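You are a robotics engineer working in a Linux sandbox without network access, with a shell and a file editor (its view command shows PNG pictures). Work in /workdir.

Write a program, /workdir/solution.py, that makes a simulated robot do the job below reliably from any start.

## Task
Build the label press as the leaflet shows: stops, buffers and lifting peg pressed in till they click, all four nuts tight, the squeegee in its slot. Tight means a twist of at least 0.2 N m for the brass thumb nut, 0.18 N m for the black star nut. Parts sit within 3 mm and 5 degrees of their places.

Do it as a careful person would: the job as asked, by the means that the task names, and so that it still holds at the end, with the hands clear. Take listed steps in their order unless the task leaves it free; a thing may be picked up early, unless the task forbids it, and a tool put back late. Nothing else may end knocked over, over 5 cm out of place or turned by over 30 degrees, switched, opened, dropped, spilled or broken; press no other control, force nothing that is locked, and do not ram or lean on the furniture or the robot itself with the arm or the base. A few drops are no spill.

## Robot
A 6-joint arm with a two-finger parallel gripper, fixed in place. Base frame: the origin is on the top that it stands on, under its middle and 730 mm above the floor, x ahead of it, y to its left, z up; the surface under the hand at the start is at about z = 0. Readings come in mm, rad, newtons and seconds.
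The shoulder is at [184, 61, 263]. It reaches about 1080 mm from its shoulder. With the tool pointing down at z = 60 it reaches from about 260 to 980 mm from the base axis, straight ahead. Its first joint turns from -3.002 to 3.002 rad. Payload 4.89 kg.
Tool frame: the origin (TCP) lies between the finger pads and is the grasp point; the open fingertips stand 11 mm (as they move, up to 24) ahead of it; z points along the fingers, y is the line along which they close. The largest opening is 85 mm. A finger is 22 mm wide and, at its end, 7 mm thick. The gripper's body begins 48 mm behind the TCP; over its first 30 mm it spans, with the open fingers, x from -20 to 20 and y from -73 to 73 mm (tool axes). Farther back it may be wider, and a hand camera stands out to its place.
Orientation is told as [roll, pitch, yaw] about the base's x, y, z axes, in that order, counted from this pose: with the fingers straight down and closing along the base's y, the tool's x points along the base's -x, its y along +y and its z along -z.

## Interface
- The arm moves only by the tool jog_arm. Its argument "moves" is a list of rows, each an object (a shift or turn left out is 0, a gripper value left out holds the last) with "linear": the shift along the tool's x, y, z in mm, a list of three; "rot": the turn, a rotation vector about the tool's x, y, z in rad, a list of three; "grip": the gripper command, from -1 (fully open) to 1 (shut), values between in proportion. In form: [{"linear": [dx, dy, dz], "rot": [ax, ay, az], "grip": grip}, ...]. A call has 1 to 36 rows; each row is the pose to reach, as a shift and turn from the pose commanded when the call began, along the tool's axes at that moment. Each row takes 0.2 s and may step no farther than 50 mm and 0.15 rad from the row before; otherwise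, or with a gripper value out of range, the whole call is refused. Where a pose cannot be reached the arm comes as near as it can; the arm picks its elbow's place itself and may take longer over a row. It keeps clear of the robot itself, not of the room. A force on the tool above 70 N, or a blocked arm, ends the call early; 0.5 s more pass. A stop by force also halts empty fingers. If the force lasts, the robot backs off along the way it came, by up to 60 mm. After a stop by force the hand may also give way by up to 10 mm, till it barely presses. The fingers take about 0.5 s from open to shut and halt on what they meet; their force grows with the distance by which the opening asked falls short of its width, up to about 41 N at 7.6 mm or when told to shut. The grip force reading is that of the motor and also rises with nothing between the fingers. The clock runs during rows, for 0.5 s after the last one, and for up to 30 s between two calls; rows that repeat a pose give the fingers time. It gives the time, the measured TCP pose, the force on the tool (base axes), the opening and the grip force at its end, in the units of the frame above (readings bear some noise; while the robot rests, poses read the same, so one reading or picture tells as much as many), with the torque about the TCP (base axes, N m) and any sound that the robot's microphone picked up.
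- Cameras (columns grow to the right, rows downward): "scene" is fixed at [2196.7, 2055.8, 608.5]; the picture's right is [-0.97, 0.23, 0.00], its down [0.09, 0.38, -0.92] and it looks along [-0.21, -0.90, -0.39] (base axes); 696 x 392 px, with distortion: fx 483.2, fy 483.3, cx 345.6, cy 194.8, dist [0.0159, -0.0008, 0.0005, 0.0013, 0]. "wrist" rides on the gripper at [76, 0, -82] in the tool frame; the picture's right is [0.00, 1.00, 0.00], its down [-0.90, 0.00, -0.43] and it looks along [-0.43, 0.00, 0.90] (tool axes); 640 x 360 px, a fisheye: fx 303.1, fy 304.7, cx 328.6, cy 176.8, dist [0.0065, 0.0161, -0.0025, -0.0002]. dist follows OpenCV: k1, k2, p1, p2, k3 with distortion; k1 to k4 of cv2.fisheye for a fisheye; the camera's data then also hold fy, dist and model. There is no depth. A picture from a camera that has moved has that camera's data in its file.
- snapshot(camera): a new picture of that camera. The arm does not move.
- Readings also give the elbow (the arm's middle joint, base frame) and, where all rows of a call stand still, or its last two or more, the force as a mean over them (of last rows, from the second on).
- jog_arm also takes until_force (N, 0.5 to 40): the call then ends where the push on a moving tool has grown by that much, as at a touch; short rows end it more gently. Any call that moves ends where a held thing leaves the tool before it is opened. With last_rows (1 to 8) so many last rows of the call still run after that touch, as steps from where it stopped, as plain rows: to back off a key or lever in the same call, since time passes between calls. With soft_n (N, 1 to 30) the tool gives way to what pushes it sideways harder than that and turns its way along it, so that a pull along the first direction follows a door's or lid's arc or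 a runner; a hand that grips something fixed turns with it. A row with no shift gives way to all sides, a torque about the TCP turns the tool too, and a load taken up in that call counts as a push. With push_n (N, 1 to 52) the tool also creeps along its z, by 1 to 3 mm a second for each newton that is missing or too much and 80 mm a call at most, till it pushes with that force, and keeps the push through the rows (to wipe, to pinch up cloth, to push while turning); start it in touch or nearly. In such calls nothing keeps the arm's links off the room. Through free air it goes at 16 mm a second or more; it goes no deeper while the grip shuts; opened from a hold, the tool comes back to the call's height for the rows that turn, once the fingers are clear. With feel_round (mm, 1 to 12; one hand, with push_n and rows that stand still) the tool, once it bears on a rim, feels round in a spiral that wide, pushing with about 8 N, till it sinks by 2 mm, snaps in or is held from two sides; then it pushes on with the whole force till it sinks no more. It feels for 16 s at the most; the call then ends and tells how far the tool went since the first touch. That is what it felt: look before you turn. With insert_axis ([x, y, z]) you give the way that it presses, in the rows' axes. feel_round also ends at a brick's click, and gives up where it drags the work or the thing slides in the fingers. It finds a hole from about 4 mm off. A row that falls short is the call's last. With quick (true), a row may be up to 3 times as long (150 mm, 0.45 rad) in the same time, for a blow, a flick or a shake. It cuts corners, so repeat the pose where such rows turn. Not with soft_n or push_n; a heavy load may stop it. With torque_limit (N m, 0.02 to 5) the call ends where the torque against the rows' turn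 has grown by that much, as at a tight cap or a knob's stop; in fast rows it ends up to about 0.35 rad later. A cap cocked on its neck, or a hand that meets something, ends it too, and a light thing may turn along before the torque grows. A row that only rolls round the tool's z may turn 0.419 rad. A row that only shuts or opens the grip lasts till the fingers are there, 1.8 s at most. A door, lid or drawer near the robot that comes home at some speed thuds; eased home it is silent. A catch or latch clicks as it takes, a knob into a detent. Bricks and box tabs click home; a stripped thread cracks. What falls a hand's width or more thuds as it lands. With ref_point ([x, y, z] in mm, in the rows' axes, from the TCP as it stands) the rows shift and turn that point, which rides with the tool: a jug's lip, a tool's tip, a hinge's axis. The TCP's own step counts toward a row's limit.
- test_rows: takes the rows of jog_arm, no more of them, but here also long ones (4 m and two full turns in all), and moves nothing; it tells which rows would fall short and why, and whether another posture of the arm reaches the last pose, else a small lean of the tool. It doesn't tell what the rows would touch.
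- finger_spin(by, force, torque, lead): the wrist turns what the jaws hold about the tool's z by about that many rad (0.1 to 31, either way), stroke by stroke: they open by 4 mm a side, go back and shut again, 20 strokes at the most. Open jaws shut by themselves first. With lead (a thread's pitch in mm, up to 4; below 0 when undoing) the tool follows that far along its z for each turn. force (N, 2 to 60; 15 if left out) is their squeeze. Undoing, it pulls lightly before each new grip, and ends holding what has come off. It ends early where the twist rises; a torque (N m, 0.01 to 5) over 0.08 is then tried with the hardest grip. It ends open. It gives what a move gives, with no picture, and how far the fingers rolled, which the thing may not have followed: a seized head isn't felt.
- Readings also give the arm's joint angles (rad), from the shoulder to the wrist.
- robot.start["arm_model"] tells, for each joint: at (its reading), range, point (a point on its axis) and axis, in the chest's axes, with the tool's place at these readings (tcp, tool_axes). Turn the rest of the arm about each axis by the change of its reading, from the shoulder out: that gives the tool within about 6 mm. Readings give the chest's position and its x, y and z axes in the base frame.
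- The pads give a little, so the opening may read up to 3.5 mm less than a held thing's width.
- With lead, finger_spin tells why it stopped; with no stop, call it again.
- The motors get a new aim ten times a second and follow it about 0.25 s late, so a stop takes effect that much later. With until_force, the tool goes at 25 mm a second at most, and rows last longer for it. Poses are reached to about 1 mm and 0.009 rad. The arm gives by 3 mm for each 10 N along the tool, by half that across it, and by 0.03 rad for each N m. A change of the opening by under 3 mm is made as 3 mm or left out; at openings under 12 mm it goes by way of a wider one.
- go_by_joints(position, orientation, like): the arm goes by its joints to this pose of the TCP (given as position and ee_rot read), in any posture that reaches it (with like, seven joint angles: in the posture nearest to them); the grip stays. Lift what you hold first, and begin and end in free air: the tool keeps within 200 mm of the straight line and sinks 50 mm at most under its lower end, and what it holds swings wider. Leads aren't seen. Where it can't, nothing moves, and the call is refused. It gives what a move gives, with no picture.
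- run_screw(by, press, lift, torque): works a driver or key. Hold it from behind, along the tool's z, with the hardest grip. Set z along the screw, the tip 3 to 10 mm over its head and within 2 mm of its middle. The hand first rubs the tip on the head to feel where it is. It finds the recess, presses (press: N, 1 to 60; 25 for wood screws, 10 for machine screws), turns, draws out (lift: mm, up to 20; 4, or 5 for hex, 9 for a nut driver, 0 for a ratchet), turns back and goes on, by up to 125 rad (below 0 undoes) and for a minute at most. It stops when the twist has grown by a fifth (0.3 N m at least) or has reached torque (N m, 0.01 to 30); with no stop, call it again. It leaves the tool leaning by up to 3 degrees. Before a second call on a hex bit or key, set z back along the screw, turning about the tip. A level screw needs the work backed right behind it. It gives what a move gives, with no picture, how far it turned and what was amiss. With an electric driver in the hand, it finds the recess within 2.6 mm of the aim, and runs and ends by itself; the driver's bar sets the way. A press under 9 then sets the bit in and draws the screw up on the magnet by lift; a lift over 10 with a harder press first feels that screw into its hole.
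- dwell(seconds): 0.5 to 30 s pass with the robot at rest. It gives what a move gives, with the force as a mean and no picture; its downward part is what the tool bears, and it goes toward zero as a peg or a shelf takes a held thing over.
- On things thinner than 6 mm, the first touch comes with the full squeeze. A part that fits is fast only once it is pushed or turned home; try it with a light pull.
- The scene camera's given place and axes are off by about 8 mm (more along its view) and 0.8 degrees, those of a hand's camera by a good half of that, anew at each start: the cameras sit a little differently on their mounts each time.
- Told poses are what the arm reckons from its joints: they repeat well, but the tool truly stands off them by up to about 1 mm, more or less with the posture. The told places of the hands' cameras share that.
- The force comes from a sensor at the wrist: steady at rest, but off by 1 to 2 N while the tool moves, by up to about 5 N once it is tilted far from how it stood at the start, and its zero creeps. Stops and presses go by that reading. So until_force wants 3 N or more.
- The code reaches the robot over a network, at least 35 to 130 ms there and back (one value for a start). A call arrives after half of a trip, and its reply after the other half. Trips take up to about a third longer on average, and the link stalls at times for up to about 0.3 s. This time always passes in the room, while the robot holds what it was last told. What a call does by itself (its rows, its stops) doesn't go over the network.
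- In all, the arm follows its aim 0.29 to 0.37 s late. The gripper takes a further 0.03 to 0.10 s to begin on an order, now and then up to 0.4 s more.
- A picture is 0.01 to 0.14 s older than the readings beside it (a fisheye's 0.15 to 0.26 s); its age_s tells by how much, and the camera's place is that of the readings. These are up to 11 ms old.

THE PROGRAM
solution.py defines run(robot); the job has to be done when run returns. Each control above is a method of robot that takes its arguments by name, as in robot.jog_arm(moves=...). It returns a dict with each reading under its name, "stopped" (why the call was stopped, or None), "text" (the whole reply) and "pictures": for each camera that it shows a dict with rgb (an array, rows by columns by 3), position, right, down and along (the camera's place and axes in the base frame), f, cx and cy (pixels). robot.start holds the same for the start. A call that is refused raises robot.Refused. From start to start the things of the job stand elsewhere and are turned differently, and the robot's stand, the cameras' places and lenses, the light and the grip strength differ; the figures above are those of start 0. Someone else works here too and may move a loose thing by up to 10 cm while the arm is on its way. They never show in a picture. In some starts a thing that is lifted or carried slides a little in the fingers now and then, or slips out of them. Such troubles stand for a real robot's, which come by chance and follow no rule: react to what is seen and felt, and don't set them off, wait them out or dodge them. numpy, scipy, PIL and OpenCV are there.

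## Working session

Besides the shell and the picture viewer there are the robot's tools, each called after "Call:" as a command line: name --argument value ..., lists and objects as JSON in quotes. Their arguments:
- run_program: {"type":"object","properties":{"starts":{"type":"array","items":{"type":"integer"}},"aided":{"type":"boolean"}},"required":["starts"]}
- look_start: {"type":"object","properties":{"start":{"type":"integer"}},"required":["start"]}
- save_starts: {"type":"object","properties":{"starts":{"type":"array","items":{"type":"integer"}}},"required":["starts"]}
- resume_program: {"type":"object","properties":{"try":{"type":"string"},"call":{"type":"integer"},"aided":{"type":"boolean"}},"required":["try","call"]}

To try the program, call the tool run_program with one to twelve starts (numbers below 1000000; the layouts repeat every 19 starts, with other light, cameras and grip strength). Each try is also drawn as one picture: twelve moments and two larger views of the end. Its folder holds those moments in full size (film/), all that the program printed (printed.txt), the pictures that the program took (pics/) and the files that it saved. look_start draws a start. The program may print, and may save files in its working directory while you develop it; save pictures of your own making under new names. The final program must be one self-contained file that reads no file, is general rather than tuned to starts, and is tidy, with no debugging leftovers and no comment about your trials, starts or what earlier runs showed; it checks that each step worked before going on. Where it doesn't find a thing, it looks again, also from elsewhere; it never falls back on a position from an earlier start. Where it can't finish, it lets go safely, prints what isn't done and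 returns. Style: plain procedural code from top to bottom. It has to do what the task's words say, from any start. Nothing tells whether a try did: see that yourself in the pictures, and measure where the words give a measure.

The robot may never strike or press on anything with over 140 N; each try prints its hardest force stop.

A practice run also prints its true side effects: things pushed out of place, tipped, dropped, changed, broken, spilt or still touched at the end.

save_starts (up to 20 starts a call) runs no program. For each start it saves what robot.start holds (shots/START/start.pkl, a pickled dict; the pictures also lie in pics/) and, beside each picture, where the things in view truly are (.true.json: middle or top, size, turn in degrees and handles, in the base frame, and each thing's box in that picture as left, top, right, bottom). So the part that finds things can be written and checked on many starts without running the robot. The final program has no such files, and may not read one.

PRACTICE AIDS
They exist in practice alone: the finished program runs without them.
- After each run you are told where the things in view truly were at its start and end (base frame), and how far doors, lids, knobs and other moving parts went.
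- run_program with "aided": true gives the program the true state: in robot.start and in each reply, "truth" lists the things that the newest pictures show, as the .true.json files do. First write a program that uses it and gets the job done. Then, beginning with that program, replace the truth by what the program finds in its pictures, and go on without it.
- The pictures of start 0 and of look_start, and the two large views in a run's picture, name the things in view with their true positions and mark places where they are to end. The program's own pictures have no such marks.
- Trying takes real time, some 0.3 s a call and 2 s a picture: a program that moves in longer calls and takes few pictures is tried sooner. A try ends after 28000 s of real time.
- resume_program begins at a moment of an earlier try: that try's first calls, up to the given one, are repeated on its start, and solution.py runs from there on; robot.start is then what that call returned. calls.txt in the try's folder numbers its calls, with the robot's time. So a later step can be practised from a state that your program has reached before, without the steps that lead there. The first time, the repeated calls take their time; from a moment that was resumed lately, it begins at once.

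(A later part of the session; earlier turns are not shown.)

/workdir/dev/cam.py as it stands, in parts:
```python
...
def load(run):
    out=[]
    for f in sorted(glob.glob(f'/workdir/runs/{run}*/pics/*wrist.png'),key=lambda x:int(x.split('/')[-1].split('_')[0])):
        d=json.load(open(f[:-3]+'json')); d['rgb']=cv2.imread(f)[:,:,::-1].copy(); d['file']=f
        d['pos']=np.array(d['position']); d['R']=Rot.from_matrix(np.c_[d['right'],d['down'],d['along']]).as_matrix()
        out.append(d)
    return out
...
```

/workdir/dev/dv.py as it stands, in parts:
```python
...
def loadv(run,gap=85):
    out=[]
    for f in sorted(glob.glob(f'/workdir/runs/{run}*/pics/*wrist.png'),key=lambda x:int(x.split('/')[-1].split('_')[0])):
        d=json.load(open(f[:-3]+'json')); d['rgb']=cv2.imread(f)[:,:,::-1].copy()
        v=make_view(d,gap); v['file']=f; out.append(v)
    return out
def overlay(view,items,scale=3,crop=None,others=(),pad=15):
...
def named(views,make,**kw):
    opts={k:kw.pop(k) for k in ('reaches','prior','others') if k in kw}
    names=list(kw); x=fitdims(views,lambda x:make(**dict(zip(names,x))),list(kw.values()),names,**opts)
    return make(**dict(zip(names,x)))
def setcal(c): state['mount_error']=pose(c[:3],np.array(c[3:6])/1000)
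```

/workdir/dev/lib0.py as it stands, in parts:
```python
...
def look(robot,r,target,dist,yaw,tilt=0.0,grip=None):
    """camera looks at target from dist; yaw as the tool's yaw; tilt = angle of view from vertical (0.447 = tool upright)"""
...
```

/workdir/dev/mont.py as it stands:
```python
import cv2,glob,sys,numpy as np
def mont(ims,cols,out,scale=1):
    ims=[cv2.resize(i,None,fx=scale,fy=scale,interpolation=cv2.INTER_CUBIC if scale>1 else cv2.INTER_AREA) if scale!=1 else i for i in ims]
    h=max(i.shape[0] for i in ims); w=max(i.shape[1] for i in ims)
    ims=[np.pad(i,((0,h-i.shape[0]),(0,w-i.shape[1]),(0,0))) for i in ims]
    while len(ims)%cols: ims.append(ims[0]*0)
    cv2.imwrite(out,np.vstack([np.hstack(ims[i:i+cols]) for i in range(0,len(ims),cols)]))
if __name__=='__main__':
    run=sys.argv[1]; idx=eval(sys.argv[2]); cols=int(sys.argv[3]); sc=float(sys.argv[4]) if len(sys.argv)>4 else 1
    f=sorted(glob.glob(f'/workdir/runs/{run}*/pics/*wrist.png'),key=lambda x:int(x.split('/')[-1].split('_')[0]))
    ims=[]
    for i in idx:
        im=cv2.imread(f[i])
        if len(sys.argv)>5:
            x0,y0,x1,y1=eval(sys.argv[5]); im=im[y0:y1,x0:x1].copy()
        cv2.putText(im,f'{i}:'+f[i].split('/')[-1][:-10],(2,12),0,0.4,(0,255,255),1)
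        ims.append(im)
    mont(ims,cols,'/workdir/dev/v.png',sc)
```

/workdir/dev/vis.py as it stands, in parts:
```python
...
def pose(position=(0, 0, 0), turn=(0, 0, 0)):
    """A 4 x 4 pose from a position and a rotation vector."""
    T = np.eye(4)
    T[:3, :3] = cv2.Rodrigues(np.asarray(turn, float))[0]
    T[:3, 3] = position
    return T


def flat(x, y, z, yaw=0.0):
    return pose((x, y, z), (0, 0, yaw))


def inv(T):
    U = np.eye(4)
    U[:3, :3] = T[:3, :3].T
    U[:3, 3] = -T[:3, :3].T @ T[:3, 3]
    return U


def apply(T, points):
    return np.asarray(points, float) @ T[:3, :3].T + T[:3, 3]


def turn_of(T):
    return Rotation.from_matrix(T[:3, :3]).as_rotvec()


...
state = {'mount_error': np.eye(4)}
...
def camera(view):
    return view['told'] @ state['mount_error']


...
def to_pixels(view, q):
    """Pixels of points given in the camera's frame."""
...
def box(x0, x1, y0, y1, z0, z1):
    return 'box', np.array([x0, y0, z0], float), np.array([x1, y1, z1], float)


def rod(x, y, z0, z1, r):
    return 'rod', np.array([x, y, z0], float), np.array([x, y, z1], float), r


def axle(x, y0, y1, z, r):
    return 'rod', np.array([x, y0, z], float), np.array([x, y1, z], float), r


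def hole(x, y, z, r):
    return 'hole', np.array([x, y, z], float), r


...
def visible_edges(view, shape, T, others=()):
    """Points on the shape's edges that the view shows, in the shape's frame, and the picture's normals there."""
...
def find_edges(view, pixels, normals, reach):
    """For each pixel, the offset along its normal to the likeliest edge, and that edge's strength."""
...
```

```bash
cd /workdir/dev; cat > g3.py <<'EOF'
from dv import *
V=loadv('005'); setcal(np.load('cal0.npy'))
W=V[15:20]+[V[13],V[14]]
R=dict(reaches=(5,4,3,2,1.5,1.5),prior=5)
its=[]
def plate(x,y,a,z0,z1,L,Wd,hs,hr):
    return [([box(-L,L,-Wd,Wd,z0,z1),hole(-hs,0,z1,hr),hole(hs,0,z1,hr)],flat(x,y,0,a/50))]
for y,z1 in [(-129,23),(-69,23),(-9,26),(51,26)]:
    its+=named(W,plate,x=417.5,y=y,a=0,z0=18,z1=z1,L=33,Wd=13,hs=22,hr=4.5,**R)
def block(x,y,a,z0,z1,L,Wd,hs,hr,g,gz):
    return [([box(-L,-g,-Wd,Wd,z0,z1),box(g,L,-Wd,Wd,z0,z1),box(-g,g,-Wd,Wd,z0,gz),hole(-hs,0,z1,hr),hole(hs,0,z1,hr)],flat(x,y,0,a/50))]
its+=named(W,block,x=320,y=-79,a=np.radians(-13)*50,z0=10,z1=25,L=33,Wd=13,hs=22,hr=4.5,g=4.5,gz=17,**R)
its+=named(W,block,x=330.5,y=16,a=np.radians(90)*50,z0=10,z1=25,L=33,Wd=13,hs=22,hr=4.5,g=4.5,gz=17,**R)
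def nut(x,y,z0,z1,r,hr): return [([rod(0,0,z0,z1,r),hole(0,0,z1,hr)],flat(x,y,0))]
for x,y in [(500,-129),(500,-69),(500,-9),(517,88)]:
    its+=named(W,nut,x=x,y=y,z0=12,z1=26,r=13,hr=3.5,**R)
def lying(x,y,z,a,h,r,s,sr):
    return [([axle(0,-h,0,0,r),axle(0,0,s,0,sr)],flat(x,y,z,a/20))]
for x,y,a in [(457,-167,-160),(531,-59,115),(334,71,12)]:
    for aa in (a,):
        d=np.array([-np.sin(np.radians(aa)),np.cos(np.radians(aa))])
        its+=named(W,lying,x=x+2*d[0],y=y+2*d[1],z=17,a=np.radians(aa)*20,h=12,r=7,s=8,sr=3.5,**R)
its+=named(W,lying,x=537,y=-120,z=19,a=np.radians(-15)*20,h=14,r=9,s=8,sr=3.5,**R)
def peg(x,y,z,a,h,r,n,nr,s,sr):
    return [([axle(0,-n-h,-n,0,r),axle(0,-n,0,0,nr),axle(0,0,s,0,sr)],flat(x,y,z,a/20))]
its+=named(W,peg,x=525,y=-168,z=21,a=np.radians(175)*20,h=15,r=11,n=10,nr=7,s=8,sr=3.5,**R)
def stand(x,y,z0,z1,r): return [([rod(0,0,z0,z1,r)],flat(x,y,0))]
its+=named(W,stand,x=562,y=-17,z0=21,z1=35,r=9,**R)
def board(x,y,z,L,Wd,r0,r1,rw,rz,a0,a1,aw,az,hr,hp,hx,ra,rb):
    s=[box(-L,L,-Wd,Wd,1,z),box(r0,r1,-rw,rw,z,rz),box(ra,ra+a1,-aw,aw,z,az),box(rb,rb+a1,-aw,aw,z,az)]+[hole(hx,hp*(k-2.5),rz,hr) for k in range(6)]
    return [(s,flat(x,y,0))]
its+=named(W,board,x=442.5,y=-39,z=10,L=145,Wd=130,r0=105,r1=135,rw=132,rz=22,a0=0,a1=6,aw=112,az=18,hr=4.5,hp=44,hx=120,ra=-50,rb=-6,**R)
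mont([overlay(V[i],its,3) for i in (15,18)],1,'v.png',0.8)
EOF
python3 g3.py
```

```text
n 729 med 0.173 x=418.15(0.03) y=-128.56(0.02) a=0.02(0.06) z0=18.38(0.08) z1=22.86(0.04) L=32.82(0.04) Wd=12.91(0.03) hs=21.97(0.04) hr=4.68(0.03)
n 802 med 0.179 x=418.15(0.03) y=-68.61(0.02) a=0.04(0.05) z0=22.94(0.08) z1=22.95(0.04) L=32.83(0.03) Wd=12.92(0.02) hs=21.96(0.04) hr=4.68(0.03)
n 697 med 0.207 x=418.04(0.03) y=-8.54(0.02) a=0.18(0.05) z0=18.40(0.11) z1=25.84(0.05) L=32.92(0.04) Wd=12.83(0.03) hs=21.97(0.04) hr=4.72(0.03)
n 547 med 0.165 x=417.95(0.03) y=51.68(0.03) a=0.16(0.06) z0=18.21(0.09) z1=25.59(0.06) L=32.92(0.04) Wd=12.88(0.03) hs=22.00(0.05) hr=4.64(0.03)
n 541 med 0.156 x=321.06(0.03) y=-78.79(0.03) a=-11.50(0.06) z0=10.38(0.12) z1=24.37(0.06) L=32.91(0.05) Wd=12.98(0.03) hs=21.98(0.05) hr=4.60(0.04) g=4.48(0.04) gz=15.57(0.26)
n 502 med 0.126 x=330.97(0.03) y=16.31(0.03) a=78.60(0.05) z0=10.28(0.15) z1=24.35(0.07) L=32.93(0.04) Wd=13.00(0.03) hs=22.00(0.05) hr=4.62(0.03) g=4.51(0.05) gz=16.13(0.27)
n 305 med 0.163 x=501.11(0.03) y=-128.45(0.04) z0=15.85(0.15) z1=26.19(0.07) r=12.64(0.03) hr=4.14(0.04)
n 302 med 0.159 x=501.07(0.03) y=-68.43(0.04) z0=15.60(0.17) z1=26.20(0.07) r=12.59(0.03) hr=4.17(0.04)
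n 248 med 0.192 x=501.08(0.04) y=-8.39(0.04) z0=15.64(0.22) z1=26.30(0.08) r=12.53(0.04) hr=3.16(0.05)
n 146 med 0.168 x=518.06(0.05) y=89.03(0.10) z0=15.66(0.25) z1=25.91(0.17) r=12.63(0.05) hr=3.17(0.06)
n 266 med 0.272 x=458.38(0.05) y=-167.56(0.08) z=16.94(0.08) a=-57.77(0.13) h=10.83(0.10) r=6.79(0.05) s=8.95(0.13) sr=2.97(0.09)
n 205 med 0.213 x=531.15(0.06) y=-59.02(0.06) z=17.14(0.10) a=38.28(0.16) h=10.78(0.10) r=6.97(0.07) s=8.84(0.09) sr=2.33(0.08)
n 143 med 0.195 x=334.45(0.08) y=72.55(0.14) z=16.48(0.17) a=5.85(0.15) h=11.17(0.13) r=6.57(0.06) s=8.03(0.20) sr=3.33(0.13)
n 209 med 0.254 x=538.90(0.06) y=-120.43(0.07) z=19.08(0.10) a=-7.32(0.12) h=12.52(0.11) r=8.83(0.05) s=8.90(0.11) sr=2.63(0.10)
n 263 med 0.353 x=527.19(0.05) y=-165.91(0.09) z=21.46(0.09) a=61.22(0.07) h=10.29(0.13) r=10.93(0.05) n=12.28(0.13) nr=7.81(0.08) s=9.75(0.14) sr=3.70(0.09)
n 95 med 0.146 x=563.14(0.06) y=-16.25(0.06) z0=22.33(0.23) z1=34.57(0.15) r=8.87(0.05)
n 1598 med 0.184 x=443.09(0.04) y=-38.43(0.03) z=9.42(0.06) L=150.01(0.05) Wd=134.84(0.04) r0=105.13(0.05) r1=135.07(0.06) rw=129.75(0.14) rz=22.33(0.06) a0=0.00(2.50) a1=7.51(0.04) aw=114.80(0.07) az=17.76(0.06) hr=4.76(0.03) hp=44.00(0.02) hx=120.12(0.05) ra=-50.74(0.05) rb=-6.73(0.05)
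```

View /workdir/dev/v.png

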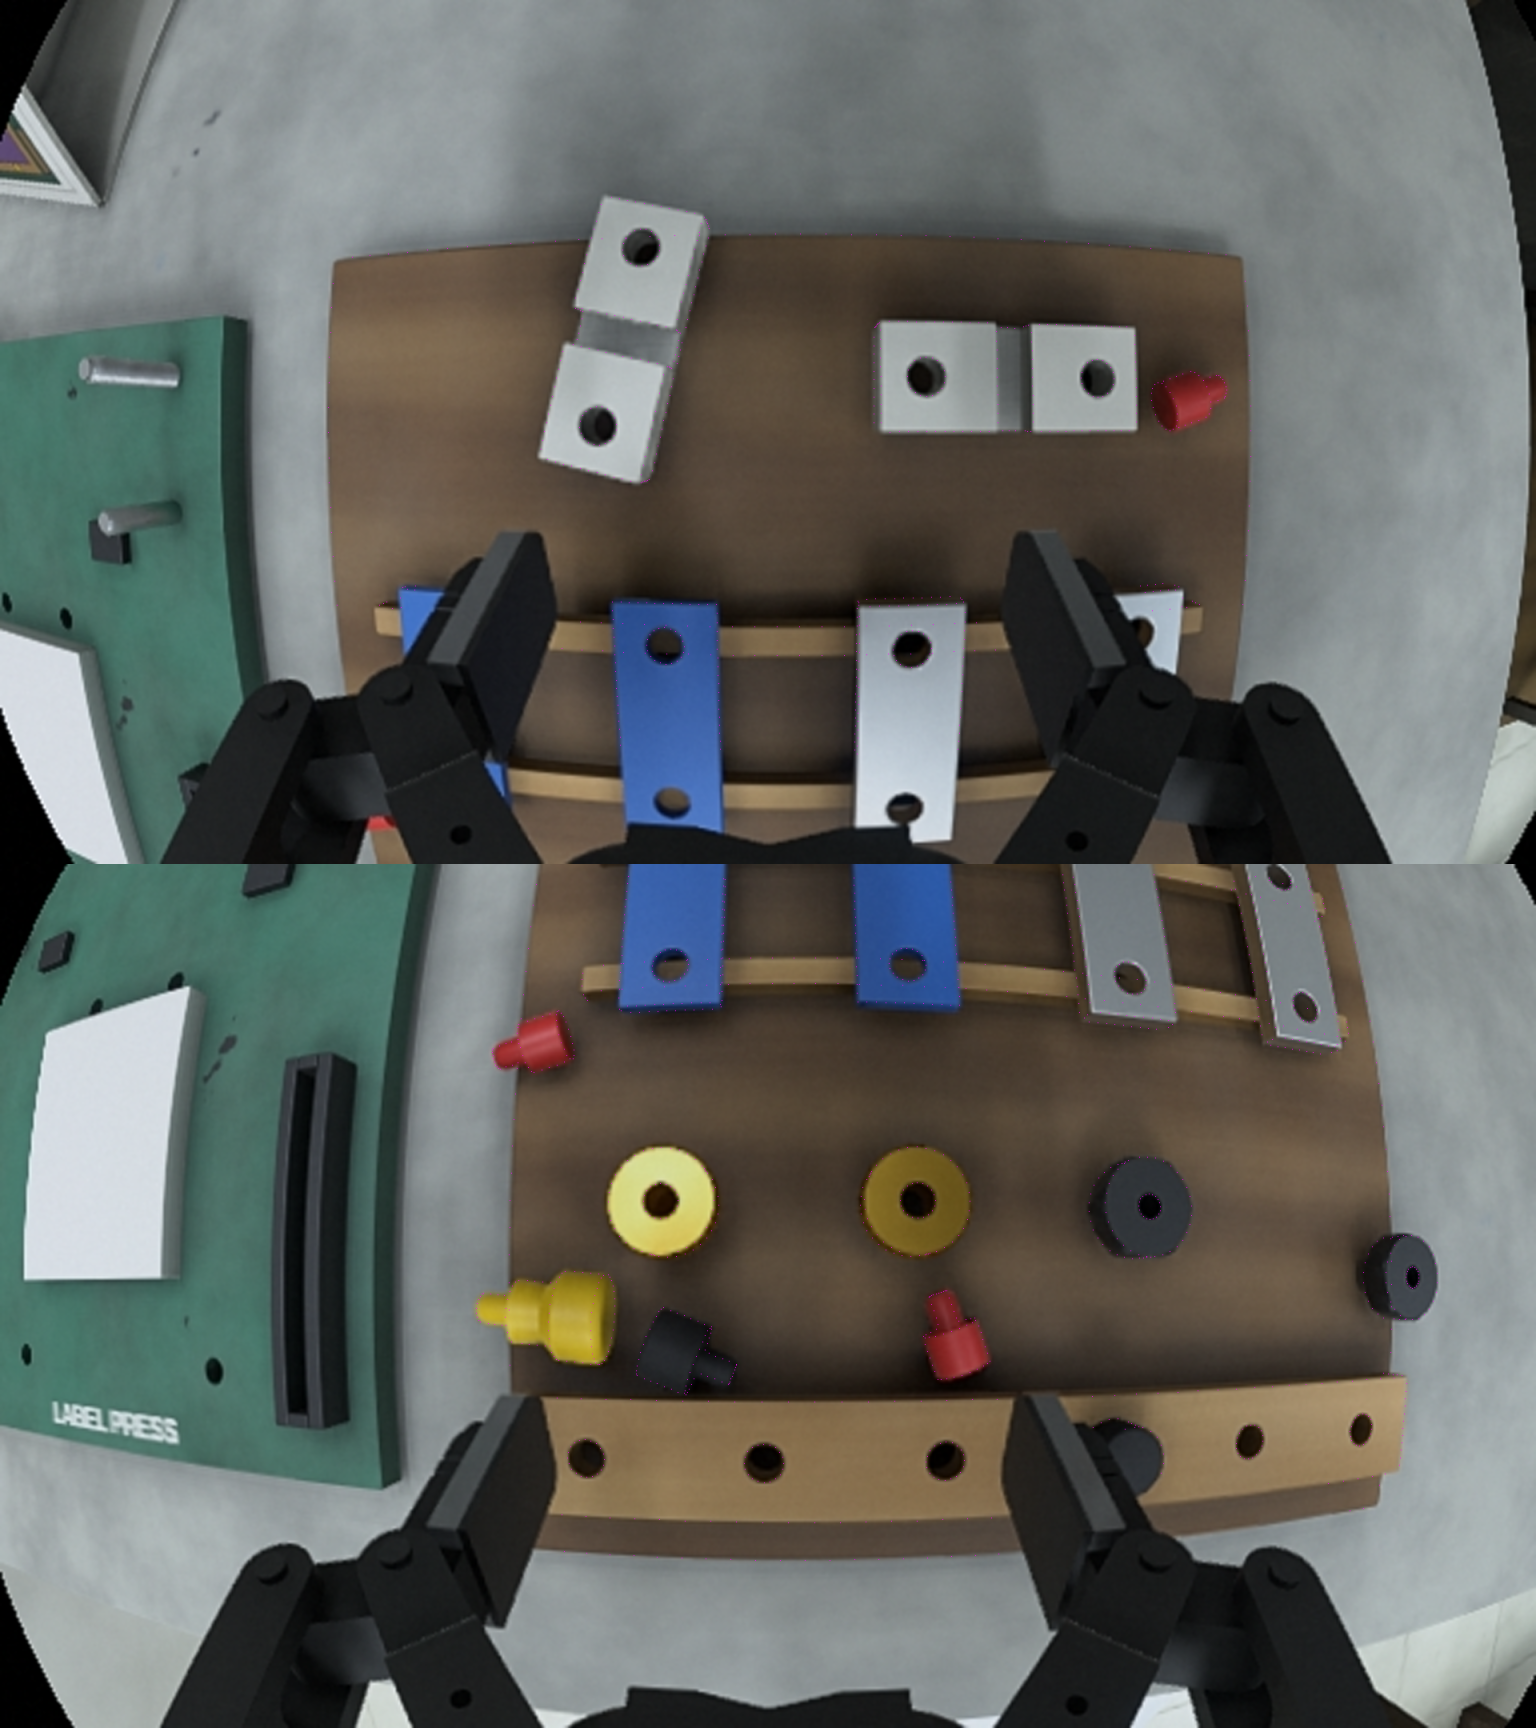

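```bash
cd /workdir; grep -A22 -e "--- 15" dev/truth_all.txt | cut -c1-110 | head -22; cat > solution.py <<'EOF'
import sys; sys.path.insert(0,'/workdir/dev')
from lib0 import *
def run(robot):
    r=robot.start
    log=[]
    def L(*a,**k):
        nonlocal r
        r,s=look(robot,r,*a,**k); 
        log.append(({k:v for k,v in r.items() if k!='pictures'},s))
    for yaw in [0,-1.57,-3.1]:
        L([442,-339,10],300,yaw,0.447)
        L([442,-339,10],240,yaw,0.0)
    L([528,-620,30],200,-3.1,0.0)
    L([528,-620,30],200,-3.1,0.9)
    L([360,-523,40],190,-3.1,0.9)
    L([357,-720,20],220,-3.1,0.5)
    L([357,-720,20],220,-1.57,0.0)
    L([360,-523,40],190,-1.57,0.9)
    L([528,-520,30],170,-1.57,1.0)
    L([528,-620,30],200,-1.57,0.0)
    L([528,-620,30],200,0,0.9)
    L([560,-620,30],200,0,0.0)
    L([357,-720,20],220,0,0.0)
    L([442,-339,10],240,0,0.2)
    L([500,-40,20],170,0,0.3)
    L([500,-40,20],170,-1.57,0.5)
    L([500,-40,20],170,-3.1,0.6)
    L([510,-40,20],160,-3.1,1.1)
    L([560,90,30],160,-3.1,1.1)
    L([442,-239,40],240,-3.1,0.6)
    L([345,-238,40],150,-3.1,1.1)
    pickle.dump(log,open('log.pkl','wb'))
EOF
```

```text
--- 15
   black buffer [562.0, -17.0, 23.0] [18.0, 18.0, 22.0] 90.0 0 [12.0, 34.0] {}
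   black buffer [562.0, 27.0, 23.0] [18.0, 18.0, 22.0] 90.0 0 [12.0, 34.0] {}
   blue shim [417.0, -129.0, 20.0] [26.0, 66.0, 5.0] 90.0 0 [17.0, 22.0] {}
   blue shim [417.0, -69.0, 20.0] [26.0, 66.0, 5.0] 90.0 0 [17.0, 22.0] {}
   hinge bar [528.0, -620.0, 31.0] [222.0, 55.0, 44.0] 93.0 0 [9.0, 53.0] {}
   keeper plate [417.0, -9.0, 21.0] [26.0, 66.0, 8.0] 90.0 0 [17.0, 25.0] {}
   keeper plate [417.0, 51.0, 21.0] [26.0, 66.0, 8.0] 90.0 0 [17.0, 25.0] {}
   label screen [357.0, -720.0, 18.0] [170.0, 190.0, 18.0] 121.0 0 [9.0, 27.0] {}
   orange clamp strip [595.0, -617.0, 21.0] [150.0, 20.0, 8.0] 93.0 0 [17.0, 25.0] {}
   press base [442.0, -339.0, 26.0] [250.0, 270.0, 52.0] 90.0 0 [0.0, 52.0] {}
   red lay stop [562.0, -149.0, 22.0] [14.0, 14.0, 20.0] 90.0 0 [12.0, 32.0] {}
   red lay stop [562.0, -105.0, 22.0] [14.0, 14.0, 20.0] 90.0 0 [12.0, 32.0] {}
   red lay stop [562.0, -61.0, 22.0] [14.0, 14.0, 20.0] 90.0 0 [12.0, 32.0] {}
   small squeegee [360.0, -523.0, 38.0] [16.0, 90.0, 58.0] 93.0 0 [9.0, 67.0] {}
   white bearing block [314.0, -123.0, 16.0] [26.0, 66.0, 15.0] 45.0 0 [9.0, 24.0] {}
   white bearing block [336.0, -6.0, 16.0] [26.0, 66.0, 15.0] -42.0 0 [9.0, 24.0] {}
--- 16
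   black buffer [533.0, -73.0, 18.0] [18.0, 18.0, 22.0] 143.0 91 [9.0, 27.0] {}
   black buffer [562.0, -117.0, 23.0] [18.0, 18.0, 22.0] 90.0 0 [12.0, 34.0] {}
   blue shim [417.0, -229.0, 19.0] [26.0, 66.0, 5.0] 90.0 0 [17.0, 22.0] {}
   blue shim [417.0, -169.0, 19.0] [26.0, 66.0, 5.0] 90.0 0 [17.0, 22.0] {}
```

Call:
run_program --starts '[15]'

```text
start 15: the program ran to its end; ended at 95 s after 75 calls; force stops 0; side effects: none; picture: runs/008_start15/film.png
truly, at the start (base frame, mm): press base middle [442.0, -339.0, 26.0], turned 90.0 degrees; blue shim middle [417.0, -129.0, 20.0], turned 90.0 degrees; white bearing block middle [314.0, -123.0, 16.0], turned 45.0 degrees; keeper plate middle [417.0, -9.0, 21.0], turned 90.0 degrees; blue shim middle [417.0, -69.0, 20.0], turned 90.0 degrees; white bearing block middle [336.0, -6.0, 16.0], turned -42.0 degrees; keeper plate middle [417.0, 51.0, 21.0], turned 90.0 degrees; hinge bar middle [528.0, -620.0, 31.0], turned 93.0 degrees; label screen middle [357.0, -720.0, 18.0], turned 121.0 degrees; orange clamp strip middle [595.0, -617.0, 21.0], turned 93.0 degrees; small squeegee middle [360.0, -523.0, 38.0], turned 93.0 degrees; red lay stop middle [562.0, -149.0, 22.0], turned 90.0 degrees; red lay stop middle [562.0, -105.0, 22.0], turned 90.0 degrees; red lay stop middle [562.0, -61.0, 22.0], turned 90.0 degrees; black buffer middle [562.0, -17.0, 23.0], turned 90.0 degrees; black buffer middle [562.0, 27.0, 23.0], turned 90.0 degrees
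truly, at the end (base frame, mm): press base middle [442.0, -339.0, 26.0], turned 90.0 degrees; blue shim middle [417.0, -129.0, 20.0], turned 90.0 degrees; white bearing block middle [314.0, -123.0, 16.0], turned 45.0 degrees; keeper plate middle [417.0, -9.0, 21.0], turned 90.0 degrees; blue shim middle [417.0, -69.0, 20.0], turned 90.0 degrees; white bearing block middle [336.0, -6.0, 16.0], turned -42.0 degrees; keeper plate middle [417.0, 51.0, 21.0], turned 90.0 degrees; hinge bar middle [528.0, -620.0, 31.0], turned 93.0 degrees; label screen middle [357.0, -720.0, 18.0], turned 121.0 degrees; orange clamp strip middle [595.0, -617.0, 21.0], turned 93.0 degrees; small squeegee middle [360.0, -523.0, 38.0], turned 93.0 degrees; black star nut middle [500.0, -9.0, 17.0], turned 90.0 degrees; yellow lifting peg middle [529.0, 69.0, 20.0], turned 100.0 degrees; fittings board middle [442.0, -39.0, 11.0], turned 90.0 degrees; press leaflet middle [176.0, -463.0, 133.0], turned 82.0 degrees; screen board middle [445.0, -624.0, 12.0], turned 93.0 degrees
[ 388.3 -339.   198.6] [387.9, -338.9, 198.5] [0.0, 0.002, 0.0] None
[ 475.1 -339.   143.2] [475.6, -338.9, 143.3] [-0.003, 0.44, -0.004] None
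[ 442.  -285.3  198.6] [442.0, -285.2, 199.1] [-0.005, 0.002, -1.571] None
[ 442.  -372.1  143.2] [441.6, -372.5, 143.6] [0.004, 0.443, -1.567] None
[ 495.6 -336.8  198.6] [496.0, -337.0, 197.9] [-0.005, 0.0, -3.103] None
[ 408.9 -340.4  143.2] [409.3, -340.4, 144.0] [0.005, 0.449, -3.098] None
[ 494.9 -621.4  123.2] [494.9, -621.0, 121.7] [-0.003, 0.445, -3.098] None
[ 580.4 -617.8  113.9] [581.1, -618.4, 113.7] [0.0, -0.456, -3.102] None
[ 404.6 -521.1  117.7] [404.2, -520.9, 117.4] [0.0, -0.456, -3.102] None
[ 382.2 -719.   135.2] [382.2, -719.2, 135.6] [0.0, -0.049, -3.1] None
[ 357.  -753.1  133.2] [357.3, -752.6, 132.9] [0.007, 0.445, -1.569] None
[ 360.  -478.4  117.7] [358.6, -478.5, 118.4] [0.0, -0.452, -1.567] None
[ 528.  -484.7   92. ] [528.5, -484.9, 90.7] [-0.004, -0.555, -1.567] None
[ 528.  -653.1  123.2] [527.1, -653.2, 123.3] [0.002, 0.45, -1.571] None
[ 475.6 -620.   113.9] [475.8, -620.4, 114.4] [-0.002, -0.452, 0.0] None
[ 593.1 -620.   123.2] [593.0, -620.1, 123.0] [-0.003, 0.45, -0.003] None
[ 390.1 -720.   133.2] [390.7, -720.1, 132.3] [0.002, 0.447, 0.002] None
[ 448.  -339.   147.1] [448.6, -338.9, 147.3] [0.0, 0.245, 0.0] None
[513.  -40.   90.2] [512.8, -39.8, 90.3] [0.0, 0.145, 0.001] None
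[500.  -38.8  91.4] [500.4, -38.9, 91.3] [0.0, -0.049, -1.574] None
[508.4 -39.7  90.9] [508.1, -39.8, 90.4] [0.004, -0.153, -3.102] None
[542.4 -38.7  73.7] [542.6, -38.7, 74.2] [0.0, -0.651, -3.1] None
[592.4  91.3  83.7] [592.2, 91.4, 83.1] [-0.005, -0.658, -3.093] None
[ 489.8 -237.   168.7] [489.4, -236.2, 170.3] [0.005, -0.154, -3.106] None
[ 368.5 -237.    89.1] [368.0, -236.7, 89.2] [-0.002, -0.651, -3.101] None
```

```bash
cd /workdir; python3 dev/mont.py 008 "[8,9,12,13,15,22,23,25]" 3 2 "170,40,490,290"
```

```text
(no output)
```

View /workdir/dev/v.png

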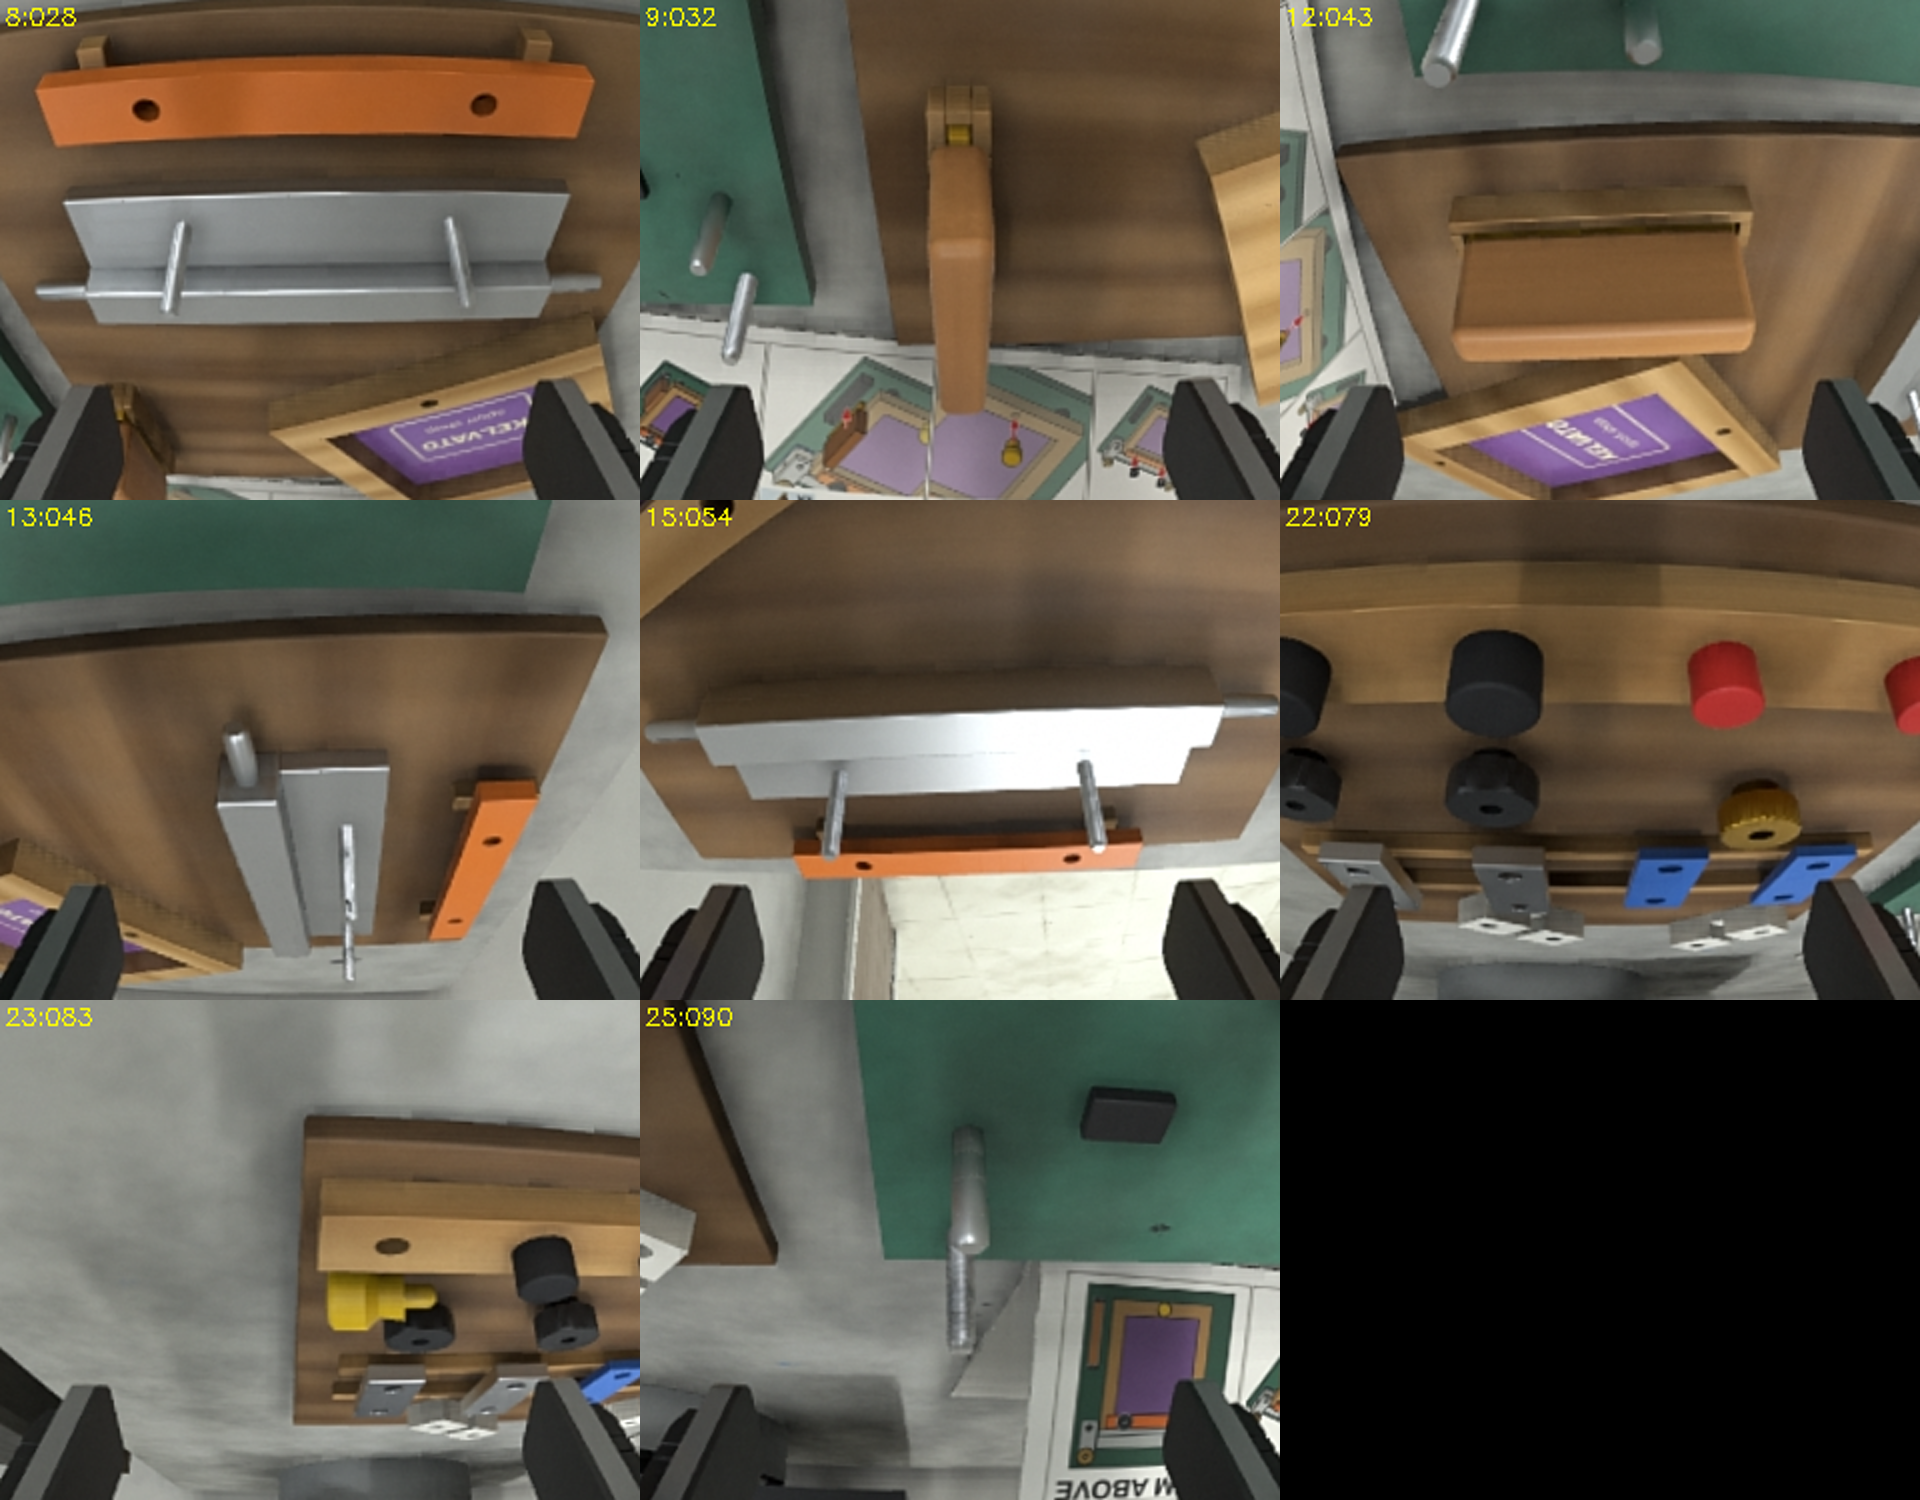

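```bash
cd /workdir/dev; cat >> vis.py <<'EOF'


def fit(views, shape, T, slack, others=(), reaches=(4, 2.5, 1.5), calibrate=False):
    """Move the shape till its edges lie on those of the views; slack is how far each of its six motions may go.

    Returns the pose and the share of the shape's edges that were found."""
    T0, weight0 = T, 1 / np.square(np.r_[slack, [10, 10, 10, 0.015, 0.015, 0.015] if calibrate else [1e-6] * 6])
    for reach in reaches:
        rows, misses, count = [], [], 0
        for view in views:
            points, pixels, normals, _ = visible_edges(view, shape, T, others)
            if len(points) == 0:
                continue
            miss, strength = find_edges(view, pixels, normals, reach)
            seen = inv(camera(view)) @ T
            q = apply(seen, points)
            g = np.stack([((to_pixels(view, q + 0.01 * e) - pixels) * normals).sum(1) * 100 for e in (X, Y, Z)], 1)
            own = g @ seen[:3, :3]
            found = strength > 7
            rows.append(np.c_[own, np.cross(points, own), -g, -np.cross(q, g)][found])
            misses.append(miss[found])
            count += len(points)
        if count < 12:
            return T0, 0.0
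        J, miss = np.concatenate(rows), np.concatenate(misses)
        gone = inv(T0) @ T
        gone = np.r_[gone[:3, 3], turn_of(gone), np.zeros(6)]
        step = np.zeros(12)
        for width in (0.8, 0.6, 0.45, 0.3, 0.25, 0.25):
            w = 1 / (1 + ((miss - J @ step) / (width * reach)) ** 2) ** 2
            step = np.linalg.solve((J.T * w) @ J + np.diag(weight0), (J.T * w) @ miss - weight0 * gone)
        T = T @ pose(step[:3], step[3:6])
        if calibrate:
            state['mount_error'] = state['mount_error'] @ pose(step[6:9], step[9:])
    return T, float((np.abs(miss - J @ step) < 0.7).sum() / count)
EOF
cat > shapes.py <<'EOF'
from vis import *
DECK=14.0
BASE=[box(-135,135,-125,125,2,DECK),box(-19.5,75.5,-45,45,DECK,23.6),box(14.5,112.5,98.2,116,DECK,28)]
for k in (-1,1):
    BASE+=[box(-68,-53.5,*sorted((k*54.7,k*75.3)),DECK,17.8),rod(-117,k*101,DECK,52,3.8),rod(-73,k*101,DECK,44.5,3.8)]
BASE+=[hole(*c,DECK,4.05) for c in [(-27.3,-25),(-27.3,25),(30.6,-52.9),(104.7,-60),(104.7,60)]]
EOF
cat > g4.py <<'EOF'
from dv import *
from shapes import *
import time
V=loadv('008'); t0=time.time()
T=flat(442.5,-339,0)
B=V[1:7]+[V[18]]
T,q=fit(B,BASE,T,[5,5,.01,1e-4,1e-4,.05],reaches=(12,10,8,6,4,3,2,1.5),calibrate=True); print(T[:3,3],1000*turn_of(T),q,state['mount_error'][:3,3],1000*turn_of(state['mount_error']),time.time()-t0)
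T,q=fit(B,BASE,T,[5,5,3,1e-2,1e-2,.05],reaches=(2,1.5,1.5),calibrate=True); print(T[:3,3],1000*turn_of(T),q,state['mount_error'][:3,3],1000*turn_of(state['mount_error']))
for v in B+[V[24],V[25]]:
    T1,q=fit([v],BASE,T,[5,5,3,1e-4,1e-4,.05],reaches=(2,1.5,1.5)); print(T1[:3,3],1000*turn_of(T1),q)
np.save('me15.npy',state['mount_error'])
R=dict(reaches=(6,5,4,3,2,1.5,1.5),prior=5)
def base(x,y,a,dz,L,W,pw,p0,p1,ph,su,sv,sh,sr,du,dh,dr,s0,s1,t0,t1,th,h1,h2,h3,h4,h5,h6,bot):
    h=14
    s=[box(-L,L,-W,W,bot,h),box(p0,p1,-pw,pw,h,ph),box(s0,s1,t0,t1,h,th)]
    for k in (-1,1):
        s+=[rod(su,k*sv,h,sh,sr),rod(du,k*sv,h,dh,dr)]
    s+=[hole(*c,h,4.05) for c in [(h1,-h2),(h1,h2),(h3,h4),(h5,-h6),(h5,h6)]]
    return [(s,flat(x,y,dz,a/1000))]
named(V[1:],base,x=T[0,3],y=T[1,3],a=0,dz=T[2,3],L=135,W=125,pw=45,p0=-19.5,p1=75.5,ph=23.6,su=-117,sv=101,sh=52,sr=4,du=-73,dh=44.5,dr=4,s0=14.5,s1=112.5,t0=98,t1=116,th=28,h1=-27.3,h2=25,h3=30.6,h4=-53,h5=104.7,h6=60,bot=1,reaches=(2,1.5,1.5))
W=V[7:18]
def bar(x,y,a,L,b,bh,s1,sz,su,sv,sh,sr,pl,pz,pr):
    s=[box(-b,b,-L,L,0,bh),box(b,s1,-L,L,0,sz),rod(su,-sv,sz,sh,sr),rod(su,sv,sz,sh,sr),axle(0,-pl,-L,pz,pr),axle(0,L,pl,pz,pr)]
    return [(s,flat(x,y,9+T[2,3],a/100))]
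its=named(W,bar,x=510,y=-621,a=5.2,L=85,b=9,bh=18,s1=46,sz=4,su=32,sv=45,sh=44,sr=3,pl=111,pz=9,pr=4,**R)
def strip(x,y,a,L,Wd,z0,z1,hs,hr):
    return [([box(-Wd,Wd,-L,L,z0,z1),hole(0,-hs,z1,hr),hole(0,hs,z1,hr)],flat(x,y,T[2,3],a/100))]
its+=named(W,strip,x=595,y=-617,a=5.2,L=75,Wd=10,z0=17,z1=25,hs=45,hr=3.7,**R)
def screen(x,y,a,L,Wd,iw,i0,i1,z1,hu,hs,hr,fu,fr):
    s=[box(-L,i0,-Wd,Wd,0,z1),box(i1,L,-Wd,Wd,0,z1),box(i0,i1,-Wd,-iw,0,z1),box(i0,i1,iw,Wd,0,z1),hole(hu,-hs,z1,hr),hole(hu,hs,z1,hr),hole(fu,0,z1,fr)]
    return [(s,flat(x,y,9+T[2,3],a/100))]
its+=named(W,screen,x=357,y=-720,a=np.radians(31)*100,L=95,Wd=85,iw=63,i0=-73,i1=73,z1=18,hu=-84,hs=45,hr=3.7,fu=84,fr=4,**R)
def sq(x,y,a,L,Wd,z0,z1):
    return [([box(-L,L,-Wd,Wd,z0,z1)],flat(x,y,T[2,3],a/100))]
its+=named(W,sq,x=360,y=-523,a=5.2,L=45,Wd=8,z0=27,z1=67,**R)
def sb(x,y,a,L,Wd,z,h0,h1,v0,v1,hz,r0,r1,rv,rw,rz):
    return [([box(-L,L,-Wd,Wd,0,z),box(h0,h1,v0,v1,z,hz),box(r0,r1,rv-rw,rv+rw,z,rz),box(r0,r1,-rv-rw,-rv+rw,z,rz)],flat(x,y,T[2,3],a/100))]
its+=named(W,sb,x=445,y=-624,a=5.2,L=170,Wd=135,z=9,h0=-129,h1=-31,v0=96,v1=114,hz=23,r0=133,r1=167,rv=60,rw=4,rz=17,others=its[:],**R)
def peg(x,y,z,a,h,r,n,nr,s,sr):
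    return [([axle(0,-n-h,-n,0,r),axle(0,-n,0,0,nr),axle(0,0,s,0,sr)],flat(x,y,z,a/20))]
its+=named(V[19:24],peg,x=530,y=62,z=20,a=np.radians(-170)*20,h=12,r=11,n=12,nr=7,s=10,sr=3.7,**R)
def nut(x,y,z0,z1,r,hr,br): return [([rod(0,0,z0,z1,r),rod(0,0,9,z0,br),hole(0,0,z1,hr)],flat(x,y,0))]
its+=named(V[19:24],nut,x=500,y=-69,z0=15,z1=25,r=13,hr=4,br=7,**R)
mont([overlay(V[i],its,3,crop=False)[150:900,400:1500] for i in (7,8,11,13)],2,'v.png',0.9)
EOF
python3 g4.py
```

```text
[ 440.85 -339.19   -0.  ] [-0.    0.   -2.33] 0.8142575234336458 [-0.53 -0.55 -1.2 ] [ 0.16  2.28 12.6 ] 0.6805586814880371
[ 440.86 -339.2    -0.89] [-0.55 -0.58 -0.21] 0.8315270935960591 [-0.7  -0.28 -0.32] [ 1.66  2.9  10.55]
[ 440.85 -339.07   -1.32] [-0.55 -0.58 -0.38] 0.8737373737373737
[ 441.01 -339.24   -0.63] [-0.55 -0.58  0.12] 0.8289902280130294
[ 440.79 -339.29   -1.01] [-0.54 -0.58  0.75] 0.8330206378986866
[ 440.91 -339.09   -0.81] [-0.55 -0.58  0.55] 0.8072487644151565
[ 440.77 -339.24   -0.78] [-0.54 -0.58 -1.8 ] 0.8307692307692308
[ 440.86 -339.17   -1.01] [-0.54 -0.58  0.  ] 0.9005847953216374
[ 440.87 -339.33   -0.8 ] [-0.55 -0.58 -1.01] 0.8084415584415584
[ 440.84 -339.86   -0.76] [-0.54 -0.58  0.86] 0.8383658969804618
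[ 441.01 -339.57    0.26] [-0.55 -0.58  1.91] 0.695067264573991
n 7463 med 0.281 x=441.10(0.02) y=-339.30(0.01) a=0.18(0.11) dz=-0.40(0.02) L=134.95(0.02) W=124.91(0.02) pw=44.84(0.02) p0=-19.72(0.04) p1=74.98(0.04) ph=23.85(0.04) su=-116.82(0.04) sv=100.82(0.02) sh=50.92(0.06) sr=3.74(0.02) du=-72.81(0.04) dh=44.35(0.05) dr=3.60(0.02) s0=14.42(0.08) s1=112.18(0.11) t0=98.16(0.04) t1=115.73(0.04) th=27.99(0.04) h1=-27.85(0.05) h2=24.99(0.04) h3=30.11(0.06) h4=-52.98(0.06) h5=104.09(0.05) h6=59.94(0.04) bot=1.79(0.07)
n 2238 med 0.4 x=509.46(0.02) y=-620.74(0.02) a=4.64(0.03) L=85.01(0.04) b=9.57(0.03) bh=19.72(0.04) s1=44.84(0.04) sz=7.78(0.04) su=30.76(0.04) sv=45.03(0.04) sh=44.34(0.06) sr=2.55(0.02) pl=110.07(0.07) pz=10.60(0.07) pr=3.44(0.04)
n 1335 med 0.281 x=594.26(0.02) y=-616.64(0.04) a=4.75(0.04) L=74.71(0.06) Wd=9.90(0.02) z0=17.39(0.06) z1=25.02(0.03) hs=45.02(0.05) hr=3.52(0.03)
n 3651 med 0.279 x=355.96(0.03) y=-720.01(0.02) a=53.30(0.02) L=94.95(0.03) Wd=84.86(0.02) iw=63.22(0.02) i0=-73.39(0.06) i1=73.22(0.04) z1=18.33(0.02) hu=-84.05(0.07) hs=45.00(0.06) hr=3.56(0.04) fu=84.07(0.06) fr=4.16(0.04)
n 831 med 0.516 x=360.13(0.05) y=-523.36(0.03) a=4.63(0.09) L=43.81(0.05) Wd=7.72(0.03) z0=26.51(0.07) z1=66.12(0.04)
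n 1391 med 0.337 x=444.35(0.04) y=-624.07(0.04) a=4.85(0.03) L=169.92(0.04) Wd=134.64(0.04) z=8.73(0.04) h0=-130.36(0.13) h1=-28.62(0.08) v0=96.36(0.08) v1=113.40(0.09) hz=23.60(0.07) r0=134.48(0.10) r1=166.07(0.12) rv=59.95(0.07) rw=3.76(0.06) rz=16.67(0.13)
n 359 med 0.436 x=529.70(0.05) y=61.70(0.08) z=19.76(0.05) a=-59.61(0.07) h=9.78(0.13) r=10.79(0.05) n=12.04(0.12) nr=7.85(0.06) s=9.85(0.10) sr=2.70(0.06)
n 97 med 0.591 x=500.74(0.22) y=-66.38(0.16) z0=13.18(0.27) z1=27.72(0.12) r=12.94(0.13) hr=7.40(0.19) br=7.44(0.39)
```

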